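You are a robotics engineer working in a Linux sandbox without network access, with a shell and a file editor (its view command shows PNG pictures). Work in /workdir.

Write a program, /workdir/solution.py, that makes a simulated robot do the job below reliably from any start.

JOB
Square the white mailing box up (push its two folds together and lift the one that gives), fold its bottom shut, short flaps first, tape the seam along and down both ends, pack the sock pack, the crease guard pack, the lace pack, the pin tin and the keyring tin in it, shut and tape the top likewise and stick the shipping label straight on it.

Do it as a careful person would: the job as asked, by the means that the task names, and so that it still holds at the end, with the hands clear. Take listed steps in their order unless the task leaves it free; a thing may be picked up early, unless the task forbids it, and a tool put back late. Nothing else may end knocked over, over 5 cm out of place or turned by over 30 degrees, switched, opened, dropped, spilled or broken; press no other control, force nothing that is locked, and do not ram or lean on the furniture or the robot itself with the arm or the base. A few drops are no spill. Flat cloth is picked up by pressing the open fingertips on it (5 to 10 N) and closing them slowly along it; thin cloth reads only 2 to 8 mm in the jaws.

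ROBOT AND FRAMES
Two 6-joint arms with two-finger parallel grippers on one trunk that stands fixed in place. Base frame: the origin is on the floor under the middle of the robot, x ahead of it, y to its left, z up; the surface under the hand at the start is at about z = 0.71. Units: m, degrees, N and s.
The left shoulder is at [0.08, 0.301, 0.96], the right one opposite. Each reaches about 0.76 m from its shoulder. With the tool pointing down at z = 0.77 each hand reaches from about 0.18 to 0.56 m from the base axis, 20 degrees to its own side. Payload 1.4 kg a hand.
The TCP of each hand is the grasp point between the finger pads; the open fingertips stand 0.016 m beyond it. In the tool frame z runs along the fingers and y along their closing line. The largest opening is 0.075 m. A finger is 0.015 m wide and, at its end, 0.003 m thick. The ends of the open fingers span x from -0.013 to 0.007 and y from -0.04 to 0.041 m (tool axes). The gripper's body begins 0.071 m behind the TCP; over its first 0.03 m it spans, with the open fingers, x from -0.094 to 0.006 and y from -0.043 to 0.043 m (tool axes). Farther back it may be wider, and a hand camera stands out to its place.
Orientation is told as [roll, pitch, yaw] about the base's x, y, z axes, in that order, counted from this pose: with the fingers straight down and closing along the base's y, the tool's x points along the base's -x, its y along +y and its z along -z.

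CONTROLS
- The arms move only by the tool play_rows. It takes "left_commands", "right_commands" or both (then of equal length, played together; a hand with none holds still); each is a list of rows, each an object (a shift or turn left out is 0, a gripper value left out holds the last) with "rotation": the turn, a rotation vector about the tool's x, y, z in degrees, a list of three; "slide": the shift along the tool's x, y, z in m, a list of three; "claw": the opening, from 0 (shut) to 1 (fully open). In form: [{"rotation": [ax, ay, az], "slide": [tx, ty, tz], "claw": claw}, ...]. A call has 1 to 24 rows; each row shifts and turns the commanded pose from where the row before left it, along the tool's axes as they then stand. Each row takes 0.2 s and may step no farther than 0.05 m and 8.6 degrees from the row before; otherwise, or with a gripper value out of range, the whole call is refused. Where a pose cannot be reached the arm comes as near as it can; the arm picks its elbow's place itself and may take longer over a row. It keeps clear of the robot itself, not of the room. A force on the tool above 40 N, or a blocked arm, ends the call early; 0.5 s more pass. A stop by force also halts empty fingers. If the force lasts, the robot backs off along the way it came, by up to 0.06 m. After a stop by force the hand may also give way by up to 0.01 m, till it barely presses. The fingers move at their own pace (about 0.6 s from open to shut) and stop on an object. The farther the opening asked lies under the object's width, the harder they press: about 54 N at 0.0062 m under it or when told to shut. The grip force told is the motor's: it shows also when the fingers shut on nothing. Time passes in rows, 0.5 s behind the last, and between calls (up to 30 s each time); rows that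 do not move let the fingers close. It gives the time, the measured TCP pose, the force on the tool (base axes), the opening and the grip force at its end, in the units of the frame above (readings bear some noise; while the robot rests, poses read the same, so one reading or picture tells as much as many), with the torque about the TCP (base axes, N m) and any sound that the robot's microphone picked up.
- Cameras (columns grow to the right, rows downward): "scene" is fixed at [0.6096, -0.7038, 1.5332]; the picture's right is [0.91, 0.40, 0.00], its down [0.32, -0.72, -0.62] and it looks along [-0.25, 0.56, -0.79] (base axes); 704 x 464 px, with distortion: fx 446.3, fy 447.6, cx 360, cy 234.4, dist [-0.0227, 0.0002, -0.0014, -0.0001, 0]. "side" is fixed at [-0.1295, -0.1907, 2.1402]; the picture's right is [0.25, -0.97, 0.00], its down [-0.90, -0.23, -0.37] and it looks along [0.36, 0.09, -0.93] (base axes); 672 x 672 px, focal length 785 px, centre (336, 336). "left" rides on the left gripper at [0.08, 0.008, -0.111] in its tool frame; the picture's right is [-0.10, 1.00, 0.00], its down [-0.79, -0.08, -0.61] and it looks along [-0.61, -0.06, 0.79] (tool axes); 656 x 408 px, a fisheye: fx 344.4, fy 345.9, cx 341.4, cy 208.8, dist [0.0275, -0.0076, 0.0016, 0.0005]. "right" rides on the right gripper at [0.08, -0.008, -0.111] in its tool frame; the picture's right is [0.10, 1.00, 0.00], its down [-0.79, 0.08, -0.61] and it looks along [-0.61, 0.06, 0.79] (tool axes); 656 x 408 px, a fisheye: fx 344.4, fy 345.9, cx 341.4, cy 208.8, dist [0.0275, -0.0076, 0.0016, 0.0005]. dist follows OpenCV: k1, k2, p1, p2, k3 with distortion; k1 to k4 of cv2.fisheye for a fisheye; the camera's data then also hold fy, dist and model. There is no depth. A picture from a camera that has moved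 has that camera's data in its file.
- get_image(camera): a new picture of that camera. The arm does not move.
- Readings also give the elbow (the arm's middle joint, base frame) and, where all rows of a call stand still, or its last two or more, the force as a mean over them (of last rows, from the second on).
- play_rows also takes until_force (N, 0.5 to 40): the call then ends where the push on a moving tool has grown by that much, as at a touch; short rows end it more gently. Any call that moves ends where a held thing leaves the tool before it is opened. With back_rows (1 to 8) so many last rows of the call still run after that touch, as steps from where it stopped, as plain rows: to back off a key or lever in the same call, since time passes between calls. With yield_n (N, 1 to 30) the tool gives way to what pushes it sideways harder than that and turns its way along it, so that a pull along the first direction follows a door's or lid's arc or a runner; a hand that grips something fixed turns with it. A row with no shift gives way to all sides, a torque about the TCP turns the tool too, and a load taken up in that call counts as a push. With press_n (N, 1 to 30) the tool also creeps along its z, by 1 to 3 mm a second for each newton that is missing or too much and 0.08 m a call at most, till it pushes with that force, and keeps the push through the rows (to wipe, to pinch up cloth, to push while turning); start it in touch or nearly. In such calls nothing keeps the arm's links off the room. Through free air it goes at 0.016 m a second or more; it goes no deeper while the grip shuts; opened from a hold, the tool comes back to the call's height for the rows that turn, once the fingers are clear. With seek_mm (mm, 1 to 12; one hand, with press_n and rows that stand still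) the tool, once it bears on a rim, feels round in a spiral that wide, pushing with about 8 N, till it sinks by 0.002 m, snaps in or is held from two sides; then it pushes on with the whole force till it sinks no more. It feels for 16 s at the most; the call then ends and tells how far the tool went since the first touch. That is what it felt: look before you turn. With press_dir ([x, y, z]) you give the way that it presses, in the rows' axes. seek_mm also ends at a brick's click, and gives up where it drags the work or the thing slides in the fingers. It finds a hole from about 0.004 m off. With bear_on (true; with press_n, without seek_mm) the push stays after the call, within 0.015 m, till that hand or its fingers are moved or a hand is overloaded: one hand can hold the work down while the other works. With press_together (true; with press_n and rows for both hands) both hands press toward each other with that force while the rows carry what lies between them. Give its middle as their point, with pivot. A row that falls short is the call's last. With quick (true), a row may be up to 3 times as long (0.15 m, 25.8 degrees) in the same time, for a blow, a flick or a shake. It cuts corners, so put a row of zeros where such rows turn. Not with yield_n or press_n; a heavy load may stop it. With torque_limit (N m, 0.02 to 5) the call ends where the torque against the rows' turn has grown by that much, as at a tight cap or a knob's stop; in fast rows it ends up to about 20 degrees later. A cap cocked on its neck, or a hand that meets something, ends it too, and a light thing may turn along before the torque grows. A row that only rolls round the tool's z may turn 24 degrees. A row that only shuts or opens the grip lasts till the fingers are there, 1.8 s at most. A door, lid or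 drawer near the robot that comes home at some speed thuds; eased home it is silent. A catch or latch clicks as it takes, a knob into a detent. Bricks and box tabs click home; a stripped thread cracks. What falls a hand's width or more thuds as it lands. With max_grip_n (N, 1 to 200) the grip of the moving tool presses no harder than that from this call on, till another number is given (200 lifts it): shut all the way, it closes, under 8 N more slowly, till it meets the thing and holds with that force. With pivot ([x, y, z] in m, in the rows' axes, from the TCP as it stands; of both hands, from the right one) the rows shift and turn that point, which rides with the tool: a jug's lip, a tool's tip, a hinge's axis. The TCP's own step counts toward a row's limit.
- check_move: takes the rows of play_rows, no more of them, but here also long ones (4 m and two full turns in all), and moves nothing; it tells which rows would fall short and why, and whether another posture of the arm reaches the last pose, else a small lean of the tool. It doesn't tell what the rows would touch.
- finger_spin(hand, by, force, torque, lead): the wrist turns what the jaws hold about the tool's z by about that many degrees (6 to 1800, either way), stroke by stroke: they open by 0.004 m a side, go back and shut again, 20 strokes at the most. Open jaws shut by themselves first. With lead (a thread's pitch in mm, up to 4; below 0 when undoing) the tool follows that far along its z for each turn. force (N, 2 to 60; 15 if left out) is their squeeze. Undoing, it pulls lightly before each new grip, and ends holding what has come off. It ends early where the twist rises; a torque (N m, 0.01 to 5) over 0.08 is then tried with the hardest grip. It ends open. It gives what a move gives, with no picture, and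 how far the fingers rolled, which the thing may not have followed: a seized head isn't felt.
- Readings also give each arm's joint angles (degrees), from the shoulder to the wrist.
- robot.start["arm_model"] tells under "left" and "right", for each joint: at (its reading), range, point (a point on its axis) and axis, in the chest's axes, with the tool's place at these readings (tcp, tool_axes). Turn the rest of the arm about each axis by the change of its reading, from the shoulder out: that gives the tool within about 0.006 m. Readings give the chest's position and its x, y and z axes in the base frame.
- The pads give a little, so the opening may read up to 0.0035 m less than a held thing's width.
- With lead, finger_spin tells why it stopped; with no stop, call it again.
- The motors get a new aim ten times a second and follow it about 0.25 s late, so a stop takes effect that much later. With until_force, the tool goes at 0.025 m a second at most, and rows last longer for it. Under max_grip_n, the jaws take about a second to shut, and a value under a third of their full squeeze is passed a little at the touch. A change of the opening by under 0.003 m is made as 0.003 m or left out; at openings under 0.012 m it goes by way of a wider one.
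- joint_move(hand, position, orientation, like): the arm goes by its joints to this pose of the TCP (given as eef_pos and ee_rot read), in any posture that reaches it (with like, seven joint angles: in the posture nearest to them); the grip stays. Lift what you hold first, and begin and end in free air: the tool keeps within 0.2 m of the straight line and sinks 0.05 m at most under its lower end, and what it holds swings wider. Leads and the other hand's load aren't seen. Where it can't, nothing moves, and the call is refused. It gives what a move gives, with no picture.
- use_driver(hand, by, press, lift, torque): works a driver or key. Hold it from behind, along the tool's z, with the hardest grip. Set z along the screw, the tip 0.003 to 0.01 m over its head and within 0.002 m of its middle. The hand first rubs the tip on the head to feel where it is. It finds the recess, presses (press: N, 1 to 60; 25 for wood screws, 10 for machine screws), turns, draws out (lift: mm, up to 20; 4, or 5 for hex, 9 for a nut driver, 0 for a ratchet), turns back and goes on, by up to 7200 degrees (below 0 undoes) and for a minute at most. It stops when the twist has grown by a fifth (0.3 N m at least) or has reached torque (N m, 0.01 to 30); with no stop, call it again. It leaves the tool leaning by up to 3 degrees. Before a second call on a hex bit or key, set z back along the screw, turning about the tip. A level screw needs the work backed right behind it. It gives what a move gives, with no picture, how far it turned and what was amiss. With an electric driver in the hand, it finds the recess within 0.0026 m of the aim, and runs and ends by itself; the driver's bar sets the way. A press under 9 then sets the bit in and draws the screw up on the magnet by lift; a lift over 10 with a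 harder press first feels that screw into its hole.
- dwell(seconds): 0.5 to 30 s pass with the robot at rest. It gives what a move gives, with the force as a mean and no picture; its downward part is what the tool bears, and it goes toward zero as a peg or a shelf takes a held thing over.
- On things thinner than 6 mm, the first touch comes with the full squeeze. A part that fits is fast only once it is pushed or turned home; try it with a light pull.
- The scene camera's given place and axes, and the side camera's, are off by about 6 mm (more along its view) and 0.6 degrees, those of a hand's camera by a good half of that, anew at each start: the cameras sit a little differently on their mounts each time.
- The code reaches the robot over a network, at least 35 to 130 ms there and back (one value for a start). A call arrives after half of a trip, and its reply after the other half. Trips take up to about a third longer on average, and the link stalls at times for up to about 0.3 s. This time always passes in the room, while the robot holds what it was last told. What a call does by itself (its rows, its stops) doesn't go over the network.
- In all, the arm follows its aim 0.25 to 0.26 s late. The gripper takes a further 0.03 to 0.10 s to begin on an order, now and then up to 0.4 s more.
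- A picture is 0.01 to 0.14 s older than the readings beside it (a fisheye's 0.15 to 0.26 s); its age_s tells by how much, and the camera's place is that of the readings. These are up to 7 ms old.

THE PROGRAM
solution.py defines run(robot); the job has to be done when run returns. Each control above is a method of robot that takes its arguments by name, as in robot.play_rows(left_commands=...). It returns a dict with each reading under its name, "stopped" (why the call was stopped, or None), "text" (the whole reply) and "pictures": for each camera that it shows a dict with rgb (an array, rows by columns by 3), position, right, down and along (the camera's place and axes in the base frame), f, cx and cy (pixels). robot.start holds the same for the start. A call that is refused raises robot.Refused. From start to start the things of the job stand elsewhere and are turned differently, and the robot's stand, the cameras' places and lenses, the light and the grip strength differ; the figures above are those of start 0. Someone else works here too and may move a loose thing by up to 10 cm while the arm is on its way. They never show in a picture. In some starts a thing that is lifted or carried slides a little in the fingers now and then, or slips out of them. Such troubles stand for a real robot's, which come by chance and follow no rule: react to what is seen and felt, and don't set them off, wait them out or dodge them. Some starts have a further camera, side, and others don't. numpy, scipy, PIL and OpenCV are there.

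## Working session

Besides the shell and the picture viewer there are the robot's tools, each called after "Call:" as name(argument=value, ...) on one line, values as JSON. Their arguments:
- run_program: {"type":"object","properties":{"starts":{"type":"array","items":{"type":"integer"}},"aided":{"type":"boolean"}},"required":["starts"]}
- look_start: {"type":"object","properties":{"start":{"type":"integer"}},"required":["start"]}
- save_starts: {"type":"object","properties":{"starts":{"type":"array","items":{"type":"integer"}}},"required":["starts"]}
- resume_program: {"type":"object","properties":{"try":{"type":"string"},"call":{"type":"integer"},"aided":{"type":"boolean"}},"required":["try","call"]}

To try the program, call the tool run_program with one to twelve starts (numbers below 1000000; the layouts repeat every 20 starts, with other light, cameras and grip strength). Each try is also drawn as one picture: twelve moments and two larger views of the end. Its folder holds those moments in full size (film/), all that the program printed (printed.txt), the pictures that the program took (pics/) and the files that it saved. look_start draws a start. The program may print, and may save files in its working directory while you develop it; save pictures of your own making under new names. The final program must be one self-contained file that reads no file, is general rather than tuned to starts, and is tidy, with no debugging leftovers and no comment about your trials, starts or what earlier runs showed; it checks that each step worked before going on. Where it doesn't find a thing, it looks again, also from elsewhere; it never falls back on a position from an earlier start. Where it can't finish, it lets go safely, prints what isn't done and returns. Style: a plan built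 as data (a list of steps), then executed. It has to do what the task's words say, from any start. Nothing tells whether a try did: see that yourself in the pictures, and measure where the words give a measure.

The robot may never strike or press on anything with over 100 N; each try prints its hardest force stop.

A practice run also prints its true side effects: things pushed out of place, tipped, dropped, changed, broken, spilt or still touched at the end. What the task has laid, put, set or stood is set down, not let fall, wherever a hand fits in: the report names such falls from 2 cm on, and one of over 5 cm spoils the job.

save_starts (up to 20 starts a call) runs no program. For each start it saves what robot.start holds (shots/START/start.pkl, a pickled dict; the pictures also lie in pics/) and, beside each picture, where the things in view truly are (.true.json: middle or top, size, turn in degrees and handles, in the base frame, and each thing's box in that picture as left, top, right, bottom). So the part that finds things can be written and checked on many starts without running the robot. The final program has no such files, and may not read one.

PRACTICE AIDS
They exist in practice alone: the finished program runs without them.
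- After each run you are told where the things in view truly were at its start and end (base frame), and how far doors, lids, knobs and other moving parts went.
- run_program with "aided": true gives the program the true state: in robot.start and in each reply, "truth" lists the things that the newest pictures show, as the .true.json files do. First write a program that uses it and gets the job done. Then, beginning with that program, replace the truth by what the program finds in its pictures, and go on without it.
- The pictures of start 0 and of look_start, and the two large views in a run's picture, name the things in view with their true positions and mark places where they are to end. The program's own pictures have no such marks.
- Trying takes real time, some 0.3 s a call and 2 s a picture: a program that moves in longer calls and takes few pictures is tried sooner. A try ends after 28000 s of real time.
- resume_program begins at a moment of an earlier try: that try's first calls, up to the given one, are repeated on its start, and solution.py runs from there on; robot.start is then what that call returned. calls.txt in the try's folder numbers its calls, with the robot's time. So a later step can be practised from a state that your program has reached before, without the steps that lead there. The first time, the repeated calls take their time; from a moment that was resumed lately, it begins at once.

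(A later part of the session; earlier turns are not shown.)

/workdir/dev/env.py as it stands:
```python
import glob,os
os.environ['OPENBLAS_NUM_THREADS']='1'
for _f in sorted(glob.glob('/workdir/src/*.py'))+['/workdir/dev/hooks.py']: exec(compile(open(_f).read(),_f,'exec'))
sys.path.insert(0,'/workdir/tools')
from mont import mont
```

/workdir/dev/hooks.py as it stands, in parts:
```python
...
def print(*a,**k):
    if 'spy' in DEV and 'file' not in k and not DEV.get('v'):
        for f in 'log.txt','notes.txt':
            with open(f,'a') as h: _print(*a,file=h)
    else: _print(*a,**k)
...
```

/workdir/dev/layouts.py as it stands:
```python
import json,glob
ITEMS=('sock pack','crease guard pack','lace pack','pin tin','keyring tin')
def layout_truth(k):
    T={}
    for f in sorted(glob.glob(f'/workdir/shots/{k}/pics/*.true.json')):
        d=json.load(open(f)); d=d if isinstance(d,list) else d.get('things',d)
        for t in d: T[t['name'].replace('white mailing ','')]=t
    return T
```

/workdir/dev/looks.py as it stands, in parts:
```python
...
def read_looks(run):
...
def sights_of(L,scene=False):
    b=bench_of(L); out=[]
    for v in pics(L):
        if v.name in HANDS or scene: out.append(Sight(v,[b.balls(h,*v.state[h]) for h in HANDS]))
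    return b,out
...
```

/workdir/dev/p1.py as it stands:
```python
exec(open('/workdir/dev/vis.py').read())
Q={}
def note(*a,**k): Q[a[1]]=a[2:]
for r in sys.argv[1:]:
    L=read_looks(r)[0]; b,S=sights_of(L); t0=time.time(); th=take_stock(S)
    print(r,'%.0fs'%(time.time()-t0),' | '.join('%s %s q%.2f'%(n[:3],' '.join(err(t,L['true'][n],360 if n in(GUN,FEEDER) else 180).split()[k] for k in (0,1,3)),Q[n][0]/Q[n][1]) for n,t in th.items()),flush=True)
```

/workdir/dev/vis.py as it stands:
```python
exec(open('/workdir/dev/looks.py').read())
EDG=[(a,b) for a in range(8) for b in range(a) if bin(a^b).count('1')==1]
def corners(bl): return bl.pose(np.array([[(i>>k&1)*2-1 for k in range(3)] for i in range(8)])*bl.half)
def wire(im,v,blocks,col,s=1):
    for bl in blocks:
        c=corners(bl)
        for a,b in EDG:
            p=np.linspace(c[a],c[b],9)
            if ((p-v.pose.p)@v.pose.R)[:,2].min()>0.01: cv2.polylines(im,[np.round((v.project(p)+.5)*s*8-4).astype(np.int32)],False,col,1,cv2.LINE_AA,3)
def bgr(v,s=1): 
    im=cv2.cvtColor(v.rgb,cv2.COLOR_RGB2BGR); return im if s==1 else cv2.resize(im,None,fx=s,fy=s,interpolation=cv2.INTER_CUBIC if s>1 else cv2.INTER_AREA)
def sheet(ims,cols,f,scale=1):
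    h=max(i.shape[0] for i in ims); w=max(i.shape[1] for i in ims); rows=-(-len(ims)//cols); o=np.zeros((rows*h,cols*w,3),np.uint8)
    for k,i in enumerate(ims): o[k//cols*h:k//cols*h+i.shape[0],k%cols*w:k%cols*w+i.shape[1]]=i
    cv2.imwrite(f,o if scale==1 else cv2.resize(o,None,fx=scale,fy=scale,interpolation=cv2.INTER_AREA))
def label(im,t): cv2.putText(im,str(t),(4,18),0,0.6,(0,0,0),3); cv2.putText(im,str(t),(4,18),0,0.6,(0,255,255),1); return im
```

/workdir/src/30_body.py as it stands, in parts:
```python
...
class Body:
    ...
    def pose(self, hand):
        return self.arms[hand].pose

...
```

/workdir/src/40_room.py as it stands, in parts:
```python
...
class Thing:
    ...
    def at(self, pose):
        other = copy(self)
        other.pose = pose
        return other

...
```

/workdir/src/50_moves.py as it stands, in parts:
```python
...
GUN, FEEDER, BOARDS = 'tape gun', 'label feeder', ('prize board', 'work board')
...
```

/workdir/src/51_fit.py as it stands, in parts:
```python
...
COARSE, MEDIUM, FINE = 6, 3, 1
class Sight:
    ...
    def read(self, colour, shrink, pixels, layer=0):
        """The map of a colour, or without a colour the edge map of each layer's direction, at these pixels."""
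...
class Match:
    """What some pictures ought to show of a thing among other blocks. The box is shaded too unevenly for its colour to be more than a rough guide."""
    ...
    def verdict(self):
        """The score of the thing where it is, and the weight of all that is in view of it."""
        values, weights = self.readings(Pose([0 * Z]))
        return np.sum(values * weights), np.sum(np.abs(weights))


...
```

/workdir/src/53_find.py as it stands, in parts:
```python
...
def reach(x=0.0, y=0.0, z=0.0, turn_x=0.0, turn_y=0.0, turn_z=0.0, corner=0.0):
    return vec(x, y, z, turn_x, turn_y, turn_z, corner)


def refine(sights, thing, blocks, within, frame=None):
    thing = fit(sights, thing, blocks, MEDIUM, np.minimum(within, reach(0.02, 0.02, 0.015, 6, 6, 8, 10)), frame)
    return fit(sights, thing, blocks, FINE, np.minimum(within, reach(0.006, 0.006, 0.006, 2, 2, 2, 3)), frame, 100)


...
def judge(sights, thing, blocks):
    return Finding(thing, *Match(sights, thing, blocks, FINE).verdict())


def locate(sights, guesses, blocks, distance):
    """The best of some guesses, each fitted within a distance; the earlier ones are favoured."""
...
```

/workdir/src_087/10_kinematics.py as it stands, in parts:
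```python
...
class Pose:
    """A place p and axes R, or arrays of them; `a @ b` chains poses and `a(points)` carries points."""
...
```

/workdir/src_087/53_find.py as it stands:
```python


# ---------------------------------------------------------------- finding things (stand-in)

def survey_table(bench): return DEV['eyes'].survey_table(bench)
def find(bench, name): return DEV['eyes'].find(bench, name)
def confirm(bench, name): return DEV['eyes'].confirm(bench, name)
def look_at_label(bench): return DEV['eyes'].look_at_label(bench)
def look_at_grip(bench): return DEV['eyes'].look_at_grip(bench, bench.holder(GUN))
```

```bash
cd /workdir && cat src/70_pack.py src/75_label.py && sed -n 95,215p src/30_body.py
```

```text
# ---------------------------------------------------------------- packing

class Goods(NamedTuple):
    """A thing to pack, and its place on the floor of the box or on the thing under it."""
    colour: str
    size: tuple
    round: bool
    place: tuple
    under: str = None


# Two rows, as long as the hand fits in only lengthwise, and far enough right for the left flap to bend into the box.
GOODS = {'sock pack': Goods('blue', (0.115, 0.052, 0.038), False, (-0.012, -0.04)),
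         'crease guard pack': Goods('green', (0.1, 0.05, 0.034), False, (-0.016, 0.022)),
         'lace pack': Goods('red', (0.085, 0.042, 0.026), False, (-0.002, 0.006), 'sock pack'),
         'pin tin': Goods('yellow', (0.05, 0.05, 0.026), True, (0.026, 0.002), 'crease guard pack'),
         'keyring tin': Goods('pale', (0.054, 0.054, 0.022), True, (-0.03, 0.002), 'crease guard pack')}
FLOOR = CARD - HEIGHT / 2
PACK_FORCE = 14


class Item(Thing):
    """One of the goods as it lies: z is up and x along its longer side."""

    def __init__(self, goods, on_its_side=False):
        self.goods, self.size, self.round = goods, np.array(goods.size)[[0, 2, 1] if on_its_side else [0, 1, 2]], goods.round
        length, width, height = self.size
        parts = disc(width / 2, height) if goods.round else [Block(Pose(), self.size)]
        lines = [pieces(*ring(width / 2, z)) for z in (-height / 2, height / 2)] if goods.round else [parts[0].edges()]
        super().__init__(parts, lines, 0 if goods.round else 90, **{goods.colour: (ring(0.4 * width, 0) if goods.round else patch(length, width)) + height / 2 * Z})

    def guesses(self):
        """A pack may lie flat or on its side, and any of the goods on the ground or on another."""
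        under = self.pose.p[2] - self.size[2] / 2
        levels = [under] + [level for level in (TABLE + 0.004, TABLE + 0.04) if abs(level - under) > 0.008]
        items = [self] if self.round else [self, Item(self.goods, self.size[1] == self.goods.size[1])]
        return [item.at(Pose((*self.pose.p[:2], level + item.size[2] / 2), self.pose.R)) for level in levels for item in items]

    def paint(self):
        halo = ring(0.5, 0) / (1 if self.round else 2 * np.abs(ring(0.5, 0)).max(axis=1, keepdims=True))
        return super().paint() + [(*self.spots, self.pose(halo * (self.size + 0.02) - self.size / 2 * Z), -1)]

    def balls(self):
        radius = self.size[1:].max() / 2
        return np.column_stack([times(np.linspace(-1, 1, 3) * (self.size[0] / 2 - radius), X), np.full(3, radius)])


def plan_packing(bench, name, spot):
    """The left hand's grasp in a thing's axes, the thing's pose once it is grasped, and the hand's poses down to a spot in the box.

    The hand reaches a far thing only at a slant; the shutting fingers then tip that thing on its edge."""
    item, box, arm = bench.things[name], bench.box, bench.body.arms['left']
    length, width, height = item.size
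    blocks, walls = bench.obstacles(name), box.blocks(0.08)
    goods = [block for other in GOODS if other != name for block in bench.things[other].blocks()]
    beside = [block for block in goods if box.pose.inverse()(block.pose.p)[2] > spot[2]]
    rises = vec(0.215 - spot[2] + FLOOR, 0.12, 0.05, 0)

    def on_edge(angle):
        return height / 2 * cos(angle) + width / 2 * np.abs(sin(angle))

    def plan(rows):
        spin, pitch, slant, along, flip, skew, lean, shift, aside, reach = rows.T[..., None]
        spin = spin if item.round else 180 * (np.abs(spin) > 90)
        slant = np.sign(slant) * np.maximum(np.abs(slant) - 10, 0) * (not item.round)
        depth = np.minimum(0.022 + 0.02 * np.abs(sin(slant)), height - 0.003 - 0.01 * np.abs(sin(pitch)) - 0.012 * np.abs(sin(slant)))
        grasp = Pose(R=rz(spin)) @ tip_at(triple(along * (length - width), 0, height / 2 - depth), tool_axes(0, pitch))
        held = item.pose @ Pose(triple(0, 0, on_edge(slant) - height / 2), rx(slant))
        laid = box.pose @ Pose(spot + triple(shift, aside, on_edge(lean) + rises), rx(-lean) @ rz(skew + 180 * (flip > 0) - spin)) @ grasp
        outward = cross(unit((box.pose.p - shoulder('left')) * (1, 1, 0)), Z)
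        tilts = turn(times(reach * vec(1, 0.3, 0, 0), outward).reshape(-1, 3)).reshape(laid.R.shape[:1] + (4, 3, 3))
        return grasp, held, Pose(laid.p, tilts @ laid.R)

    def score(rows):
        grasp, held, laid = plan(rows)
        taking, laying = arm.roughly((held @ grasp).shifted(times(vec(0.07, 0), Z))), arm.roughly(laid)
        hand, inside = bench.balls('left', taking, opening(item)), bench.balls('left', laying, width + 0.004)
        thing = Balls((laid[:, 3:] @ grasp.inverse())(item.balls()[:, :3])[:, None], np.full(3, width / 2))
        margins = [joint_margin(taking) / 10, hand.without_tips().clear_of(blocks) / 0.012, hand.clear_of(goods) / 0.008,
                   hand.clear_of(ROBOT_BLOCKS) / 0.012 - 0.9,
                   joint_margin(laying) / 10, inside.without_tips().clear_of(walls) / 0.009, inside.clear_of(ROBOT_BLOCKS) / 0.012 - 0.9,
                   inside.clear_of(goods) / 0.006 + 0.5, thing.clear_of(beside) / 0.006]
        cost = np.abs(rows) @ vec(0, 0.008, 0.015, 0.3, 0, 0.02, 0.008 if spot[2] == FLOOR else 0.02, 25, 25, 0.003)
        return np.minimum(np.concatenate(margins, axis=1).min(axis=1), 1.2) - cost

    high = vec(180, 25, 38, 0.3, 1, 5, 22, 0.008, 0.01, 35)
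    best, margin = search(score, np.r_[-high[:-1], 0], high, count=400, rounds=9)
    note('packing', name, (best * (1, 1, 1, 1, 1, 1, 1, 1000, 1000, 1)).round(1), margin) #DEV
    if margin < -1.5:
        raise Failed(f'no way to take the {name} and lay it in the box')
    grasp, held, laid = plan(best[None])
    return grasp[0, 0], held[0, 0], laid[0]


def opening(item):
    return min(item.size[1] + 0.025, 0.075)


def spot_for(bench, name):
    """Where the middle of a thing's underside is to be, in the axes of the box."""
    goods = GOODS[name]
    if goods.under is None:
        return vec(*goods.place, FLOOR)
    under = bench.things[goods.under]
    return bench.box.pose.inverse()(under.pose.p) + (*goods.place, under.size[2] / 2)


def take_item(bench, name, grasp, held):
    body, item, taken = bench.body, bench.things[name], held @ grasp
    bench.travel({'left': taken.shifted(0.06 * Z)}, claw=opening(item))
    confirm(bench, name)
    body.move({'left': taken.shifted(0.03 * Z)})
    body.settle(['left'])
    body.move({'left': taken}, step=0.01)
    body.grip(['left'], 0, PACK_FORCE)
    bench.things[name] = item.at(held)
    bench.load('left', Load(name, grasp, item.size[1], item.balls(), contact=grasp(TIP)))
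    bench.keep_hold('left')
    body.must(body.move({'left': taken.shifted(0.07 * Z)}, step=0.015))
    bench.keep_hold('left')


def set_item_down(bench, path, lying):
    """Lower the thing in the left hand along poses, let go of it, and rise the same way."""
    body, load = bench.body, bench.loads['left']
    for pose in path[1:-1]:
        body.must(body.move({'left': pose}, step=0.018))
    body.settle(['left'])
    body.move({'left': path[-1]}, step=0.008, rest=1)
    note('laid', body.arms['left'].width, body.arms['left'].miss * 1000) #DEV
    body.grip(['left'], load.width + 0.01)
    bench.load('left', None)
    bench.things[load.name] = bench.things[load.name].at(lying)
    for pose in path[-2::-1]:
        body.move({'left': pose}, step=0.02)


def put_item_back(bench):
    load = bench.loads['left']
    lying = bench.things[load.name].pose
    path = [(lying @ load.grip).shifted(rise * Z) for rise in (0.07, 0.02, 0)]
    bench.travel({'left': path[0]})
    set_item_down(bench, path, lying)


def pack(name, bench):
    spot, box = spot_for(bench, name), bench.box
    grasp, held, laid = plan_packing(bench, name, spot)
    bench.retire(['right'])
    take_item(bench, name, grasp, held)
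    bench.travel({'left': laid[0]})
    bench.body.settle(['left'], 0.003)
    confirm(bench, 'box')
    bench.keep_hold('left')
    lying, height = laid[3] @ grasp.inverse(), bench.things[name].size[2]
    set_item_down(bench, list(laid), Pose((*lying((0, 0, -height / 2))[:2], box.pose(spot)[2] + height / 2), rz(heading(lying.axis(0)))))


def is_packed(name, bench):
    return not bench.holder(name) and np.all(np.abs(bench.box.pose.inverse()(bench.things[name].pose.p)) < vec(LENGTH, WIDTH, HEIGHT) / 2)


# ---------------------------------------------------------------- the label

# The feeder's axes are those of the label on it: x points away from the end that hangs over.
LABEL_LENGTH, LABEL_WIDTH, LABEL_BITE, LABEL_DROOP, LABEL_SLOPE = 0.114, 0.076, 0.013, 6.0, 32.0
FEEDER_BODY = block_between((-0.023, -0.059, -0.075), (0.083, 0.059, -0.002))
FEEDER_SHAPE = Thing([FEEDER_BODY], [FEEDER_BODY.edges(), outline(LABEL_LENGTH, LABEL_WIDTH)], 60, pale=patch(LABEL_LENGTH, LABEL_WIDTH, 6))
LABEL_PLACE = Pose((0, -0.045, DECK))
LABEL_BALLS = np.array([(x, y, z, 0.02) for x, z in ((0.0, 0), (0.045, -0.01)) for y in (-0.022, 0.022)])


def label_axes(slope):
    return axes_from(vec(cos(slope), 0, -sin(slope)), Y)


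def take_label(bench):
    """Pinch the end that hangs over the feeder and peel the label off."""
    find(bench, FEEDER)
    body, label, arm, blocks = bench.body, bench.things[FEEDER].pose, bench.body.arms['right'], bench.obstacles(FEEDER)
    pinch = (LABEL_BITE - LABEL_LENGTH / 2) * X

    def room(slope):
        q = arm.roughly(label @ tip_at(pinch, label_axes(slope)) @ Pose([0 * Z, -0.035 * Z]))
        return min(joint_margin(q).min() / 8, bench.balls('right', q, 0.04).clear_of(blocks).min() / 0.012, 1) - slope / 200

    grip = label @ tip_at(pinch, label_axes(max(range(40, 66, 5), key=room)))
    bench.travel({'right': grip @ Pose(-0.035 * Z)}, claw=0.036)
    confirm(bench, FEEDER)
    body.settle(['right'])
    body.move({'right': grip}, step=0.008)
    body.settle(['right'])
    body.grip(['right'], 0)
    body.move({'right': grip.shifted(0.11 * Z)}, step=0.008, rest=2)
    bench.load('right', Load('label', tip_at(pinch, label_axes(0)), 0.001, LABEL_BALLS, contact=pinch))


def label_hanging(place, angle):
    """The hand that holds the label at this angle to the box, with the free end in its place."""
    free = LABEL_LENGTH - LABEL_BITE - 0.001
    return place @ tip_at(triple(LABEL_LENGTH / 2 - free * cos(angle), 0, free * sin(angle)), label_axes(LABEL_SLOPE))


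def dab(body, spots, width):
    """Press on one spot after another. Wiping would drag the box along."""
    heights, forces = np.tile([0.007, 0.007, 0, 0, 0, 0], len(spots)), np.tile([0, 0, 3, 7, 7, 3], len(spots))
    poses = [spots[k // 6].shifted(height * Z) for k, height in enumerate(heights)]
    body.move({'left': poses[0].shifted(0.005 * Z)}, claw=width, rest=1)
    body.follow({'left': poses}, {'left': times(-forces, Z)})


def stick_label(bench):
    """Set the free end down first, lower the rest, hold it with the left hand while the right one leaves, and press it on."""
    body, place = bench.body, bench.box.pose @ LABEL_PLACE
    along, start = place.axis(0), LABEL_SLOPE + LABEL_DROOP
    pressing = partial(touching, place(times(np.linspace(0.045, -0.047, 7), X)), -Z)
    spots = list(pressing(bench.posture('left', pressing, [bench.box], leaning(along, 5, along), (25, 0, 0), 0.056, push=-7 * Z)))
    first = label_hanging(place, start)
    bench.travel({'right': first.shifted(0.05 * Z), 'left': spots[0].shifted(0.06 * Z + 0.04 * along)}, claw={'left': 0.05, 'right': 0})
    confirm(bench, 'box')
    body.move({'right': first.shifted(0.012 * Z)}, step=0.01)
    body.settle(['right'])
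    body.move({'right': first}, step=0.003, rest=1)
    body.follow({'right': label_hanging(place, np.linspace(start, 7, 12))}, rest=2)
    body.move({'left': spots[0].shifted(0.012 * Z)}, step=0.02)
    body.move({'left': spots[0]}, step=0.006)
    body.move({'left': spots[0]}, {'left': -7 * Z}, rest=1)
    body.grip(['right'], 0.012)
    bench.load('right', None)
    body.move({'right': body.goal('right').shifted(-0.04 * along + 0.005 * Z)}, step=0.005, rest=1)
    body.move({'right': body.goal('right').shifted(-0.08 * along + 0.06 * Z)})
    body.withdraw({'left': 0.012 * Z})
    for width, way in (0.056, spots), (0.02, spots[::-1]):
        dab(body, way, width)
        body.withdraw({'left': 0.012 * Z})
    body.withdraw({'left': 0.04 * Z})
                return False
        return True

    def must(self, finished):
        if not finished:
            raise Failed(f'a move was cut short ({self.interrupted})')

    def take_up(self, hand):
        """Make the robot's commanded pose known again after it changed it by itself."""
        arm = self.arms[hand]
        reply = self.call('dwell', seconds=0.5)
        arm.aim, arm.goal, arm.push, arm.trim, arm.slide = arm.reading, arm.q, np.zeros(3), np.zeros(6), np.zeros(6)
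        try:
            self.call('joint_move', hand=hand, position=list(reply[hand + '_eef_pos']),
                      orientation=list(reply[hand + '_ee_rot']), like=list(reply[hand + '_joint angles']))
        except self.robot.Refused:
            pass

    def states(self, hand, poses, push=(0, 0, 0)):
        """The arm's states for poses and for one force, or a force for each pose."""
        poses = list(poses)
        states = np.array([self.arms[hand].solve(*pair) for pair in zip(poses, np.broadcast_to(push, (len(poses), 3)))])
        if joint_margin(states[:, :6]).min() < -1.5:
            raise Failed(f'the {hand} hand cannot reach where it has to go')
        return states

    def follow(self, paths, push={}, **options):
        """Run tool poses, a row each."""
        return self.play({hand: self.states(hand, poses, push.get(hand, 0 * Z)) for hand, poses in paths.items()}, **options)

    def move(self, targets, push={}, step=0.03, swing=6.0, **options):
        """Straight lines to the targets, on which the pushes change evenly to the given ones."""
        change = max(np.linalg.norm(push.get(hand, 0 * Z) - self.arms[hand].push) for hand in targets)
        paths = {hand: straight(self.goal(hand), pose, step, swing, change / 3) for hand, pose in targets.items()}
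        ramps = {hand: stretched([self.arms[hand].push, push.get(hand, 0 * Z)], len(path)) for hand, path in paths.items()}
        return self.follow(paths, ramps, **options)

    def swing(self, targets, **options):
        """To the targets with every joint turning evenly."""
        paths = {}
        for hand, pose in targets.items():
            start, end = self.arms[hand].state, self.states(hand, [pose])[0]
            paths[hand] = stretched([start, end], max(1, int(np.ceil(np.max(np.abs(end - start)[:6] / JOINT_PACE)))))
        return self.play(paths, **options)

    def withdraw(self, shifts, **options):
        """Ease off what the hands push, then move them away."""
        self.move({hand: self.goal(hand) for hand in shifts})
        return self.move({hand: self.goal(hand).shifted(shift) for hand, shift in shifts.items()}, step=0.01, **options)

    def stay(self, hands, **options):
        return self.play({hand: [self.arms[hand].state] for hand in hands}, **options)

    def settle(self, hands, within=0.0015, tries=4):
        """Correct the commands until the joints stand at their goals. True if they do."""
        self.stay(hands, rest=1)
        for _ in range(tries):
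            off = []
            for hand in hands:
                arm = self.arms[hand]
                distance, angle = forward(hand, arm.goal).gap(arm.reading)
                if distance > within or angle > 400 * within:
                    miss = arm.goal - arm.q
                    fix = np.abs(miss) > 0.15
                    arm.trim = np.clip(arm.trim + np.where(miss * arm.slide > 0, 0.85, 0.2) * miss * fix, -MOST_TRIM, MOST_TRIM)
                    arm.slide = np.where(fix, np.sign(miss), arm.slide)
                    off.append(hand)
            if not off:
                return True
            self.stay(off, rest=2)
        return False

    def insist(self, targets):
        """Shift the goals until hands that drag something along have come to their targets."""
        for _ in range(3):
            errors = {hand: (pose(TIP) - self.pose(hand)(TIP)) * (1, 1, 0) for hand, pose in targets.items()}
            note('insist', *(error * 1000 for error in errors.values()), verbose=1) #DEV
            if max(map(np.linalg.norm, errors.values())) > 0.0035:
                self.move({hand: self.goal(hand).shifted(np.clip(0.8 * error, -0.015, 0.015)) for hand, error in errors.items()},
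                          {hand: self.arms[hand].push for hand in targets}, step=0.005, rest=2)

    def grip(self, hands, width, force=200):
        self.stay(hands, claw=width, rest=4, max_grip_n=force)

    def view(self, name, reply):
        view = View(name, reply['pictures'][name])
        if name in HANDS:
            arm = self.arms[name]
            view.mask_gripper(arm.mount or arm.reading.inverse() @ view.pose, arm.width)
            view.pose = arm.pose @ arm.mount if arm.mount else view.pose
        return view

    def look(self, name):
        return self.view(name, self.robot.get_image(camera=name))


def placed(hand, x, y, z, roll=0.0, pitch=0.0, yaw=0.0):
    """A pose given for the left hand, mirrored for the right one."""
    s = SIDE[hand]
    return Pose((x, s * y, z), tool_axes(s * roll, pitch, s * yaw))


OUTER_VIEWS = [(0.30, 0.42, 0.98, 0, 0, 0), (0.38, 0.44, 0.91, 0, 10, -55), (0.30, 0.32, 0.92, -40, -15, -30),
               (0.39, 0.36, 0.90, 10, 8, 25), (0.33, 0.36, 1.08, 0, -45, -25)]
INNER_VIEWS = [(0.30, 0.10, 0.98, 0, 0, 0), (0.33, 0.05, 0.91, -5, 0, -85), (0.33, 0.24, 0.98, 35, -25, 10),
               (0.35, 0.10, 0.90, 5, 0, 35), (0.30, 0.12, 0.95, -35, -10, 10)]
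REST = (0.27, 0.45, 0.99, 0, -5, -15)


def survey(body):
    """Photograph the table from many postures and calibrate the arms by it. Gives the pictures."""
    shots = []
    body.swing({hand: placed(hand, *REST) for hand in HANDS}, claw=0.075)
    for inner in HANDS:
        for near, far in zip(INNER_VIEWS, OUTER_VIEWS):
            body.swing({inner: placed(inner, *near), OTHER[inner]: placed(OTHER[inner], *far)}, rest=5)
            for hand, arm in body.arms.items():
                shots.append((body.look(hand), arm.link_angles(), arm.reading))
        body.swing({hand: placed(hand, *REST) for hand in HANDS})
    calibrate(body.arms, shots)
    return [view for view, _, _ in shots]
```

```bash
cd /workdir && sed -i "s/for n,t in th.items()),flush/for n,t in th.items() if n in Q),flush/" dev/p1.py && (python3 dev/p1.py 087_start140 087_start143 087_start145 087_start147 & python3 dev/p1.py 087_start149 087_start152 087_start157 087_start158; wait); cat dev/sim.py
```

```text
087_start149 26s box -3 -3 -0.1 q0.32 | lea 7 -6 0.1 q0.35 | pri -4 -3 -0.4 q0.33 | soc -2 -3 -0.7 q0.43 | cre -2 -2 -0.9 q0.39 | lac -3 -1 -0.6 q0.40 | pin -2 -2 0.0 q0.45 | key -3 -2 0.0 q0.47 | wor -2 -1 0.0 q0.33 | tap -1 -1 -0.7 q0.36 | lab -0 -2 0.3 q0.36
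087_start140 27s box -2 -2 0.3 q0.34 | lea 5 -0 0.0 q0.39 | pri -3 0 -0.2 q0.24 | soc -2 1 -0.2 q0.40 | cre -2 1 -0.9 q0.36 | lac -1 2 -0.1 q0.37 | pin -3 0 0.0 q0.44 | key -2 1 0.0 q0.42 | wor -2 0 0.3 q0.35 | tap -2 -1 -0.2 q0.42 | lab -1 -1 0.4 q0.43
087_start143 28s box -2 -2 0.0 q0.35 | lea 3 1 0.4 q0.38 | pri -5 1 0.3 q0.24 | soc -4 1 0.1 q0.43 | cre -5 1 0.1 q0.43 | lac 48 239 -64.0 q0.29 | pin -2 1 0.0 q0.44 | key -4 1 0.0 q0.42 | wor -4 1 0.3 q0.39 | tap -3 1 -0.0 q0.41 | lab -2 1 -0.1 q0.44
087_start152 30s box -3 1 -0.3 q0.31 | lea 5 -2 -0.3 q0.33 | pri -1 1 -0.5 q0.28 | soc -0 1 0.2 q0.42 | cre -0 2 -0.6 q0.36 | lac 194 156 88.5 q0.32 | pin -2 1 0.0 q0.45 | key 235 -38 0.0 q0.22 | wor -5 4 0.1 q0.34 | tap -4 4 -0.0 q0.39 | lab -5 4 -0.1 q0.44
087_start157 25s box 1 -2 -0.2 q0.32 | lea 9 -3 -0.7 q0.38 | pri 4 -0 -0.2 q0.26 | soc 1 0 0.8 q0.40 | cre 2 1 0.6 q0.40 | lac 3 1 -0.2 q0.39 | pin 0 0 0.0 q0.46 | key 2 0 0.0 q0.46 | wor -3 1 -0.2 q0.38 | tap -1 -1 -0.8 q0.40 | lab -1 0 -0.5 q0.45
087_start145 27s box 1 -6 -0.0 q0.33 | lea 9 -2 0.0 q0.31 | pri 0 -3 0.1 q0.28 | soc 0 -3 -0.2 q0.42 | cre 1 -3 -0.1 q0.41 | lac 1 -2 -0.0 q0.39 | pin 1 -3 0.0 q0.47 | key 1 -3 0.0 q0.32 | wor 2 -3 -0.1 q0.35 | tap 0 -4 -0.8 q0.39 | lab 1 -6 -0.1 q0.38
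087_start147 25s box -3 -2 -0.2 q0.33 | lea -4 -7 -0.7 q0.34 | pri -2 -1 0.1 q0.28 | soc -4 -0 0.2 q0.42 | cre -3 -1 0.5 q0.41 | lac -2 0 2.7 q0.37 | pin -3 -1 0.0 q0.46 | key -3 -2 0.0 q0.35 | wor -4 1 0.7 q0.35 | tap -3 -0 -0.3 q0.41 | lab -3 -0 0.6 q0.41
087_start158 25s box -1 -2 0.1 q0.34 | lea 8 1 0.4 q0.24 | pri -2 0 0.0 q0.28 | soc -1 1 -0.0 q0.45 | cre -2 1 0.5 q0.46 | lac -1 1 -0.7 q0.37 | pin -1 0 0.0 q0.43 | key -1 0 0.0 q0.23 | wor -0 -0 0.1 q0.33 | tap -0 -0 -0.5 q0.40 | lab -0 -0 0.1 q0.40
# offline perfect robot on any layout
exec(open('/workdir/dev/env.py').read()); exec(open('/workdir/dev/layouts.py').read())
class Nominal:
    offsets=np.zeros(6); base=Pose()
    def __init__(s,h): s.hand=h
W={}; CUR={}
def low(k,v): W[k]=min(W.get(k,999),float(np.min(v)))
LIM={'j':4,'k':9,'r':5,'a':5}
def report():
    s=' '.join('%s %.0f'%kv for kv in sorted(W.items()) if kv[1]<LIM[kv[0][0]]); W.clear(); return s
_play=Body.play; _commands=Body.commands
def play(s,goals,claw=None,**kw):
    b=CUR['b']; count=max(len(x) for x in goals.values()); B={}; aim=DEV.get('aim','')
    if claw is not None:
        for h in goals: s.arms[h].width=s.robot.w[h]=s.robot.stop(h,claw[h] if isinstance(claw,dict) else claw)
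    for h,a in s.arms.items():
        q=stretched([a.state,*goals.get(h,[a.state])],count)[:,:6]; B[h]=b.balls(h,q)
        if h in goals:
            skip=['box','table']+[n for n in b.things if n in aim or (n==FEEDER and 'label' in aim)]
            own=arm_balls(a,q,a.width); low('j'+h[0],joint_margin(q))
            for n,t in b.things.items():
                if n not in skip and not b.holder(n) and not (n in GOODS and 'stick' in aim): low('r'+h[0]+':'+n.split()[0],1000*(B[h] if 'pack' not in aim and 'gun' not in aim else own).without_tips().clear_of(t.blocks()))
    if 1:
        ap=1000*B['left'].apart_from(B['right']); low('apart',ap)
        if ap.min()<-5 and 'gun' not in aim: OUT.append('   apart %.0f in '%ap.min()+'>'.join(f.name for f in traceback.extract_stack()[-6:-1]))
    return _play(s,goals,claw,**kw)
def commands(s,h,st):
    out=_commands(s,h,st); P=Pose([p.p for p in out],np.array([p.R for p in out]))
    B=arm_balls(Nominal(h),inverse(h,P),s.arms[h].width); d=distances(ROBOT_BLOCKS,B.centres)-B.radii; i=np.unravel_index(d.argmin(),d.shape); low('k%s%d@%.2f'%(h[0],i[1],round(B.centres[i][2]*20)/20),1000*d.min()); return out
Body.play=play; Body.commands=commands
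class Dry:
    Refused=KeyError
    def __init__(s,bench): s.b=bench; s.t=0; s.w={h:0.075 for h in HANDS}; s.n=0; bench.body.robot=s
    def stop(s,h,w):
        aim=DEV.get('aim',''); l=s.b.loads[h]
        if l: return max(w,l.width-.001)
        if 'gun' in aim: return max(w,.05 if h=='left' and CUR.get('hold')==BY_THE_ROLL else .022)
        for n,g in GOODS.items():
            if n in aim: return max(w,g.size[1]-.001)
        return w
    def reply(s):
        r={'stopped':None,'heard':'rip snap'}; s.n+=1
        for h,a in s.b.body.arms.items():
            P=forward(h,a.goal); e=Rotation.from_matrix(P.R@np.diag([-1.,1,-1])).as_euler('xyz',degrees=True)
            r.update({h+'_eef_pos':P.p,h+'_ee_rot':e,h+'_joint angles':np.insert(a.goal,2,0),h+'_width':s.w[h],h+'_ft_force':-a.push,h+'_ft_torque':0*Z})
        return r
    def play_rows(s,**kw): s.t+=0.6+0.2*max(len(kw.get(h+'_commands',[])) for h in HANDS); return s.reply()
    def dwell(s,seconds): s.t+=seconds; return s.reply()
_gg=grip_gun
def grip_gun(b,gun,hold): CUR['hold']=hold; _gg(b,gun,hold)
_tg=[0]
def tip_gap(body): _tg[0]-=0.003; return _tg[0]
def glance(*a): return []
def layout(k,raw=False):
    T=layout_truth(k); L=T['shipping label']; lab=Pose(L['centre'],rz(L['yaw']+90))
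    a=np.array([(.445,.37,0),(.35,.375,0),(.26,.38,0),(.405,.25,0),(.29,.255,0)])-(.35,.325,0); have=[i for i,n in enumerate(ITEMS) if n in T]
    bb=np.array([T[ITEMS[i]]['centre'] for i in have])*(1,1,0); a=a[have]; a0,b0=a-a.mean(0),bb-bb.mean(0)
    yaw=angle_of((a0*b0).sum(),cross(a0,b0)[:,2].sum()); board=Pose(bb.mean(0)-rz(yaw)@a.mean(0)+.713*Z,rz(yaw))
    sh=np.round(((lab.p[:2]-(.37,-.512))+(board.p[:2]-(.35,.325)))/2/.05)*.05
    mk=lambda P,yaw,size=None:dict(centre=P,yaw=yaw,size=size); y=L['yaw']
    T.update({'prize board':mk(board.p,yaw-90,(.25,.3,.006)),'tan work board':mk(lab((-.005,.072,-.078)),y,(.29,.35,.006)),'red tape gun':mk(lab((-.007,.147,-.046)),y+90),
              'mailing box leaflet':mk(vec(.603+sh[0],.03+sh[1],.843),-90)})
    T.update(EXTRA.get(k,{}))
    return T if raw else {n:true_thing(n,T) for n in ALL()}
EXTRA=pload('/workdir/dev/extra.pkl') if os.path.exists('/workdir/dev/extra.pkl') else {}
def survey(body): return []
def take_stock(sights): return dict(CUR['things'])
def fit(sights,thing,*a,**k): return thing
def judge(sights,thing,blocks): return Finding(thing,100.,100.)
def locate(sights,guesses,*a): return Finding(guesses[0],100.,100.)
def read_box(s,box,bl): return Finding(box.folded(SHORT_SIDES+LONG_SIDES,90.) if 'seam' in DEV['aim'] else box,100.,100.)
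def taped_halves(b,s): return set(HANDS) if 'right half' in DEV['aim'] or 'whole' in DEV['aim'] else {'left'} if 'left half' in DEV['aim'] else b.taped if 'work spot' in DEV['aim'] else set()
def shares(*a): return [0.4]
def glance(*a): return []
_viewpoint=viewpoint
def viewpoint(b,hand,points,az,el,others):
    try: P=_viewpoint(b,hand,points,az,el,others)
    except Failed: OUT.append('NO VIEW %s %s'%(DEV['aim'],hand)); raise
    c=P@b.body.arms[hand].mount; L=b.body.lenses[hand]; d=c.p-(points.min(0)+points.max(0))/2; bl=b.obstacles()
    CUR.setdefault('views',[]).append((DEV['aim'],hand,az,el,heading(d),angle_of(np.hypot(*d[:2]),d[2]),np.linalg.norm(d),sample(L.free,L.pixels(c.inverse()(points))).mean(),b.box.pose.inverse()(c.p))); return P
def new_bench(things):
    start=pickle.load(open('/workdir/shots/0/start.pkl','rb'))
    class R: pass
    r=R(); r.start=start; body=Body(r)
    for h,a in body.arms.items():
        a.mount=a.reading.inverse()@View(h,start['pictures'][h]).pose; a.goal=a.solve(placed(h,*REST))[:6]; a.q=a.goal; a.aim=forward(h,a.goal)
    b=CUR['b']=Bench(body); Dry(b); DEV.update(aim=''); CUR['things']=things; W.clear(); return b
OUT=[]
def begin(b,aim):
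    r=report()
    if r: OUT.append('%s: %s'%(DEV['aim'],r))
    DEV['aim']=aim; CUR['acts']=CUR.get('acts',[])+[aim]
def note(*a,look=0,cams=0,verbose=0):
    if a[0] in('clamp','posture','packing','meet') and a[-1]<CUR.get('lim',0.1) or CUR.get('talk'): OUT.append('   %s| '%DEV['aim']+' '.join(map(fmt,a)))
def dry_job(things,first=None,last=None,b=None):
    b=b or new_bench(things); OUT.clear(); CUR['acts']=[]; aims=[st.aim for st in PLAN]; index=lambda t:next(i for i,a in enumerate(aims) if t in a)
    for st in PLAN[index(first) if first else 0:index(last)+1 if last else None]:
        try: achieve(b,st._replace(tries=2 if st.act is roll_box else 1))
        except Failed as e: OUT.append('STOPPED %s'%e); break
    begin(b,'end'); return b
```

```bash
cd /workdir && cat src/51_fit.py && sed -n '/^def search/,/^$/p' src/10_kinematics.py && grep -n "def take_stock" -A28 src_087/53_find.py | head -50; cat dev/show.py dev/vis.py
```

```text
# ---------------------------------------------------------------- fitting shapes to pictures

CARD_WHITE = vec(1.13, 1, 0.81)
# Hue, how far from it a colour may be, and its least saturation.
HUES = {'red': (4, 16, 0.3), 'orange': (30, 12, 0.42), 'yellow': (46, 12, 0.48), 'green': (135, 55, 0.15), 'blue': (224, 25, 0.25), 'brown': (28, 40, 0.12)}
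EDGE_BINS = 12
COARSE, MEDIUM, FINE = 6, 3, 1


class Sight:
    """A picture, as maps of how well each pixel agrees with an edge or a colour: above zero for, below zero against."""

    def __init__(self, view, arms=()):
        self.view, self.arms, self.maps = view, arms, {}
        rgb = view.rgb / CARD_WHITE
        self.rgb = (rgb / np.percentile(rgb.max(axis=2), 97)).astype(np.float32)

    def edge_maps(self, shrink):
        soft = cv2.GaussianBlur(np.sqrt(self.rgb), (0, 0), 0.5 * shrink + 0.3)[::shrink, ::shrink]
        dx, dy = (1000 * cv2.Sobel(soft, cv2.CV_32F, *order) for order in ((1, 0), (0, 1)))
        found = cv2.Canny(dx.astype(np.int16), dy.astype(np.int16), 90, 170, L2gradient=True) > 0
        direction = angle_of(np.sum(dy * dy - dx * dx, axis=2), np.sum(-2 * dx * dy, axis=2)) / 2
        maps = []
        for angle in np.arange(EDGE_BINS) * 180 / EDGE_BINS:
            others = ~(found & (np.abs(wrap(direction - angle, 180)) < 16))
            near = np.exp(-np.minimum(cv2.distanceTransform(others.astype(np.uint8), cv2.DIST_L2, 3) / 2, 4) ** 2)
            maps.append(near - 0.2 - 0.6 * cv2.blur(near, (25, 25)))
        return np.array(maps)

    def tint(self, colour):
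        hue, saturation, value = cv2.split(cv2.cvtColor(cv2.GaussianBlur(self.rgb, (0, 0), 0.8), cv2.COLOR_RGB2HSV))
        if colour == 'pale':
            return np.minimum((0.3 - saturation) / 0.1, (value - 0.26) / 0.08).clip(0, 1)
        middle, spread, least = HUES[colour]
        return np.min([(spread - np.abs(wrap(hue - middle))) / 4, (saturation - least) / 0.08, (value - 0.1) / 0.05], axis=0).clip(0, 1)

    def read(self, colour, shrink, pixels, layer=0):
        """The map of a colour, or without a colour the edge map of each layer's direction, at these pixels."""
        if (colour, shrink) not in self.maps:
            maps = cv2.GaussianBlur(self.tint(colour), (0, 0), shrink)[None, ::shrink, ::shrink] - 0.5 if colour else self.edge_maps(shrink)
            self.maps[colour, shrink] = np.pad(maps * self.view.free[::shrink, ::shrink], ((0, 0), (1, 1), (1, 1))).astype(np.float16)
        maps = self.maps[colour, shrink]
        columns, rows = ((pixels[..., k] / shrink + 1.5).clip(0, maps.shape[2 - k] - 1).astype(int) for k in (0, 1))
        return maps[layer, rows, columns].astype(np.float32)

    def shows(self, points, blocks):
        eye = self.view.pose.p
        return ~np.any([hidden(blocks, eye, points)] + [arm.hide(eye, points) for arm in self.arms], axis=0)


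class Match:
    """What some pictures ought to show of a thing among other blocks. The box is shaded too unevenly for its colour to be more than a rough guide."""

    def __init__(self, sights, thing, blocks, shrink):
        self.shrink, self.parts = shrink, []
        edges, blocks = thing.edges(), blocks + thing.blocks()
        paint = [] if isinstance(thing, Box) and shrink < COARSE else thing.paint()
        for sight in sights:
            lines = edges[sight.shows(edges.mean(axis=1), blocks)]
            step = 1 + len(lines) * shrink // 500
            self.parts.append((sight, None, lines[::step].reshape(-1, 3), step))
            self.parts += [(sight, colour, spots[sight.shows(spots, blocks)], 2 * sign) for colour, spots, sign in paint]

    def readings(self, moves):
        """For the thing moved in each of some ways: what its edges and spots meet, and their weights."""
        values, weights = [], []
        for sight, colour, points, weight in self.parts:
            local = sight.view.pose.inverse() @ moves
            pixels = sight.view.pixels((points @ np.swapaxes(local.R, -1, -2) + local.p[:, None]).astype(np.float32))
            if colour:
                values.append(sight.read(colour, self.shrink, pixels))
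            else:
                way = pixels[:, 1::2] - pixels[:, ::2]
                layer = np.round(heading(way) * EDGE_BINS / 180).astype(int) % EDGE_BINS
                values.append(sight.read(None, self.shrink, pixels[:, ::2] + way / 2, layer))
                weight = weight * np.minimum(np.hypot(way[..., 0], way[..., 1]) / 8, 1)
            weights.append(weight * (values[-1] != 0))
        return np.hstack(values), np.hstack(weights)

    def scores(self, moves):
        return dot(*self.readings(moves))

    def verdict(self):
        """The score of the thing where it is, and the weight of all that is in view of it."""
        values, weights = self.readings(Pose([0 * Z]))
        return np.sum(values * weights), np.sum(np.abs(weights))


def fit(sights, thing, blocks, shrink, reach, frame=None, count=150):
    """The thing where the pictures show it, within `reach`: shifts along and turns about the frame's axes, and a change of the box's corner."""
    match, frame = Match(sights, thing, blocks, shrink), frame or Pose((*thing.pose.p[:2], TABLE))
    axes, corner = thing.pose.R, getattr(thing, 'corner', 90)

    def moves(rows):
        rigid = frame @ Pose(rows[:, :3], turn(rows[:, 3:6])) @ frame.inverse()
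        slant = triple(cos(corner + rows[:, 6]) - cos(corner), sin(corner + rows[:, 6]) - sin(corner), 0) / sin(corner)
        return rigid, rigid @ Pose().turned(axes @ (np.eye(3) + slant[:, :, None] * Y) @ axes.T, frame.p)

    def score(rows):
        return np.concatenate([match.scores(moves(part)[1]) for part in np.array_split(rows, 1 + len(rows) // 200)])

    best = search(score, -reach, np.minimum(reach, (*reach[:6], FLAT + 1 - corner)), count)[0]
    rigid, whole = (move[0] for move in moves(best[None]))
    thing = thing.at(Pose(whole(thing.pose.p), rigid.R @ axes))
    return thing.sheared(corner + best[6]) if best[6] else thing
exec(open('/workdir/dev/vis.py').read())
def dots(im,s,t,bl,col):
    e=t.edges().mean(1); e=e[s.shows(e,bl+t.blocks())]
    for p in s.view.project(e): cv2.circle(im,tuple(p.round().astype(int).tolist()),1,col,-1)
if __name__=='__main__':
    ims=[]
    for a in sys.argv[1:]:
        r,i=a.split(':'); L=read_looks(r if '_' in r else '087_start'+r)[int(i)]; b,S=sights_of(L); n=L['name']
        for s in S:
            im=bgr(s.view); dots(im,s,L['true'],b.obstacles(n),(0,255,0)); dots(im,s,L['things'][n],b.obstacles(n),(255,0,255)); ims.append(label(im,a))
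    sheet(ims,3,'/tmp/a.png',0.72)
exec(open('/workdir/dev/looks.py').read())
EDG=[(a,b) for a in range(8) for b in range(a) if bin(a^b).count('1')==1]
def corners(bl): return bl.pose(np.array([[(i>>k&1)*2-1 for k in range(3)] for i in range(8)])*bl.half)
def wire(im,v,blocks,col,s=1):
    for bl in blocks:
        c=corners(bl)
        for a,b in EDG:
            p=np.linspace(c[a],c[b],9)
            if ((p-v.pose.p)@v.pose.R)[:,2].min()>0.01: cv2.polylines(im,[np.round((v.project(p)+.5)*s*8-4).astype(np.int32)],False,col,1,cv2.LINE_AA,3)
def bgr(v,s=1): 
    im=cv2.cvtColor(v.rgb,cv2.COLOR_RGB2BGR); return im if s==1 else cv2.resize(im,None,fx=s,fy=s,interpolation=cv2.INTER_CUBIC if s>1 else cv2.INTER_AREA)
def sheet(ims,cols,f,scale=1):
    h=max(i.shape[0] for i in ims); w=max(i.shape[1] for i in ims); rows=-(-len(ims)//cols); o=np.zeros((rows*h,cols*w,3),np.uint8)
    for k,i in enumerate(ims): o[k//cols*h:k//cols*h+i.shape[0],k%cols*w:k%cols*w+i.shape[1]]=i
    cv2.imwrite(f,o if scale==1 else cv2.resize(o,None,fx=scale,fy=scale,interpolation=cv2.INTER_AREA))
def label(im,t): cv2.putText(im,str(t),(4,18),0,0.6,(0,0,0),3); cv2.putText(im,str(t),(4,18),0,0.6,(0,255,255),1); return im
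```

```bash
cd /workdir && grep -n "def search" -A32 src/*.py | cut -d- -f3- | head -45; cat > dev/p5.py <<'EOF'
exec(open('/workdir/dev/vis.py').read())
for r,n in (('087_start143','lace pack'),('087_start152','lace pack'),('087_start152','keyring tin')):
    L=read_looks(r)[0]; b,S=sights_of(L); t=L['true'][n]; bd=L['true'][BOARDS[0]]
    f=judge(S,refine(S,t,[],reach(.02,.02,turn_z=t.turning)),[]); print(r,n,t.pose.p,'board',bd.pose.p,'true fit',f[1:])
    g=t.at(Pose((*bd.pose.p[:2],t.pose.p[2])))
    o=locate(S,[g],[],.17); print('   got',o.thing.pose.p,o[1:], 'coarse',Match(S,o.thing,[],COARSE).verdict(),Match(S,t,[],COARSE).verdict())
EOF
python3 dev/p5.py
```

```text
src/40_room.py:266:def search(score, low, high, count=500, rounds=7):
    """The parameters between low and high with the best score, and that score. score takes rows of parameters."""
    random = np.random.default_rng(0)
    low, high = np.array(low, float), np.array(high, float)
    tried = random.uniform(low, high, (3 * count, len(low)))
    scores = score(tried)
    for k in range(rounds):
        best = np.argsort(-scores)[:max(3, 24 >> k)]
        fresh = tried[random.choice(best, count)] + random.normal(size=(count, len(low))) * (high - low) * 0.12 * 0.68 ** k
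        fresh = np.clip(fresh, low, high)
        tried, scores = np.vstack([tried[best], fresh]), np.concatenate([scores[best], score(fresh)])
    return tried[np.argmax(scores)], scores.max()
087_start143 lace pack [0.57  0.265 0.729] board [0.475 0.312 0.713] true fit (np.float64(355.14008586637726), np.float64(938.7829506844282))
   got [0.566 0.266 0.729] (np.float64(369.14500833504985), np.float64(948.1043225824833)) coarse (np.float64(237.21366923962114), np.float64(949.4762281477451)) (np.float64(197.8135677238581), np.float64(944.4463002681732))
087_start152 lace pack [0.21  0.48  0.729] board [0.3   0.425 0.713] true fit (np.float64(143.67146781354427), np.float64(394.9940727651119))
   got [0.405 0.637 0.729] (np.float64(227.61578646420145), np.float64(700.2731152623892)) coarse (np.float64(186.1879055994009), np.float64(706.4718636721373)) (np.float64(74.7794862906976), np.float64(329.5262326076627))
087_start152 keyring tin [0.24  0.355 0.727] board [0.3   0.425 0.713] true fit (np.float64(195.40713223560078), np.float64(548.5890019759536))
   got [0.475 0.317 0.727] (np.float64(253.47331614229063), np.float64(1149.5965399369597)) coarse (np.float64(223.13714652310887), np.float64(1144.0096948966384)) (np.float64(142.1093659024698), np.float64(569.5496243238449))
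```

```bash
cd /workdir && python3 - <<'EOF'
import cv2,glob
ims=[cv2.imread(sorted(glob.glob('runs/%s/pics/000_scene.png'%r))[0]) for r in ('087_start143','087_start152')]
import numpy as np
cv2.imwrite('/tmp/a.png',np.hstack([i[40:400,150:704] for i in ims]))
EOF
sed -n 1,60p src/40_room.py | head -5; grep -n "class Thing" -A48 src/40_room.py
```

```text
# ---------------------------------------------------------------- shapes of the box, the arms and the room

CARD, BOARD, FLAT = 0.0035, 0.006, 178.0
83:class Thing:
84-    """Something rigid: its pose and, in its own axes, blocks that fill it, the edges it shows, and spots of each of its colours.
85-
86-    It is searched for within `turning` degrees of its heading, and taken as found from `least_quality` on."""
87-    least_quality = 0.17
88-
89-    def __init__(self, parts, lines=(), turning=90, **spots):
90-        self.pose, self.parts, self.lines, self.turning, self.spots = Pose(), parts, lines, turning, spots
91-
92-    def guesses(self):
93-        """The ways in which it may lie, the expected one first."""
94-        return [self]
95-
96-    def edges(self):
97-        return self.pose(np.vstack(self.lines))
98-
99-    def paint(self):
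100-        """Colours with spots that have them (1) or lack them (-1)."""
101-        return [(colour, self.pose(spots), 1) for colour, spots in self.spots.items()]
102-
103-    def at(self, pose):
104-        other = copy(self)
105-        other.pose = pose
106-        return other
107-
108-    def blocks(self):
109-        return [part.moved(self.pose) for part in self.parts]
110-
111-    def points(self):
112-        return np.vstack([block.points() for block in self.blocks()])
113-
114-
115-class Box(Thing):
116-    """The mailing box. Its pose lies in its middle, with x along the length and z through the open ends.
117-
118-    A side is (±1, 0) for a short wall and (0, ±1) for a long one; an end is -1 or 1, along z.
119-    `corner` is the angle between the walls, and a flap's angle is 0 when it is straight and 90 when it is shut."""
120-    turning, least_quality = 50, 0.07
121-
122-    def __init__(self, pose, corner=90.0):
123-        self.pose, self.corner, self.top_end = pose, corner, 1
124-        self.flaps = {(side, end): 0.0 for side in SHORT_SIDES + LONG_SIDES for end in (-1, 1)}
125-
126-    @property
127-    def top(self):
128-        """The direction in which the top of the box points."""
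129-        return self.top_end * self.pose.axis(2)
130-
131-    def folded(self, sides, angle, end=1):
```

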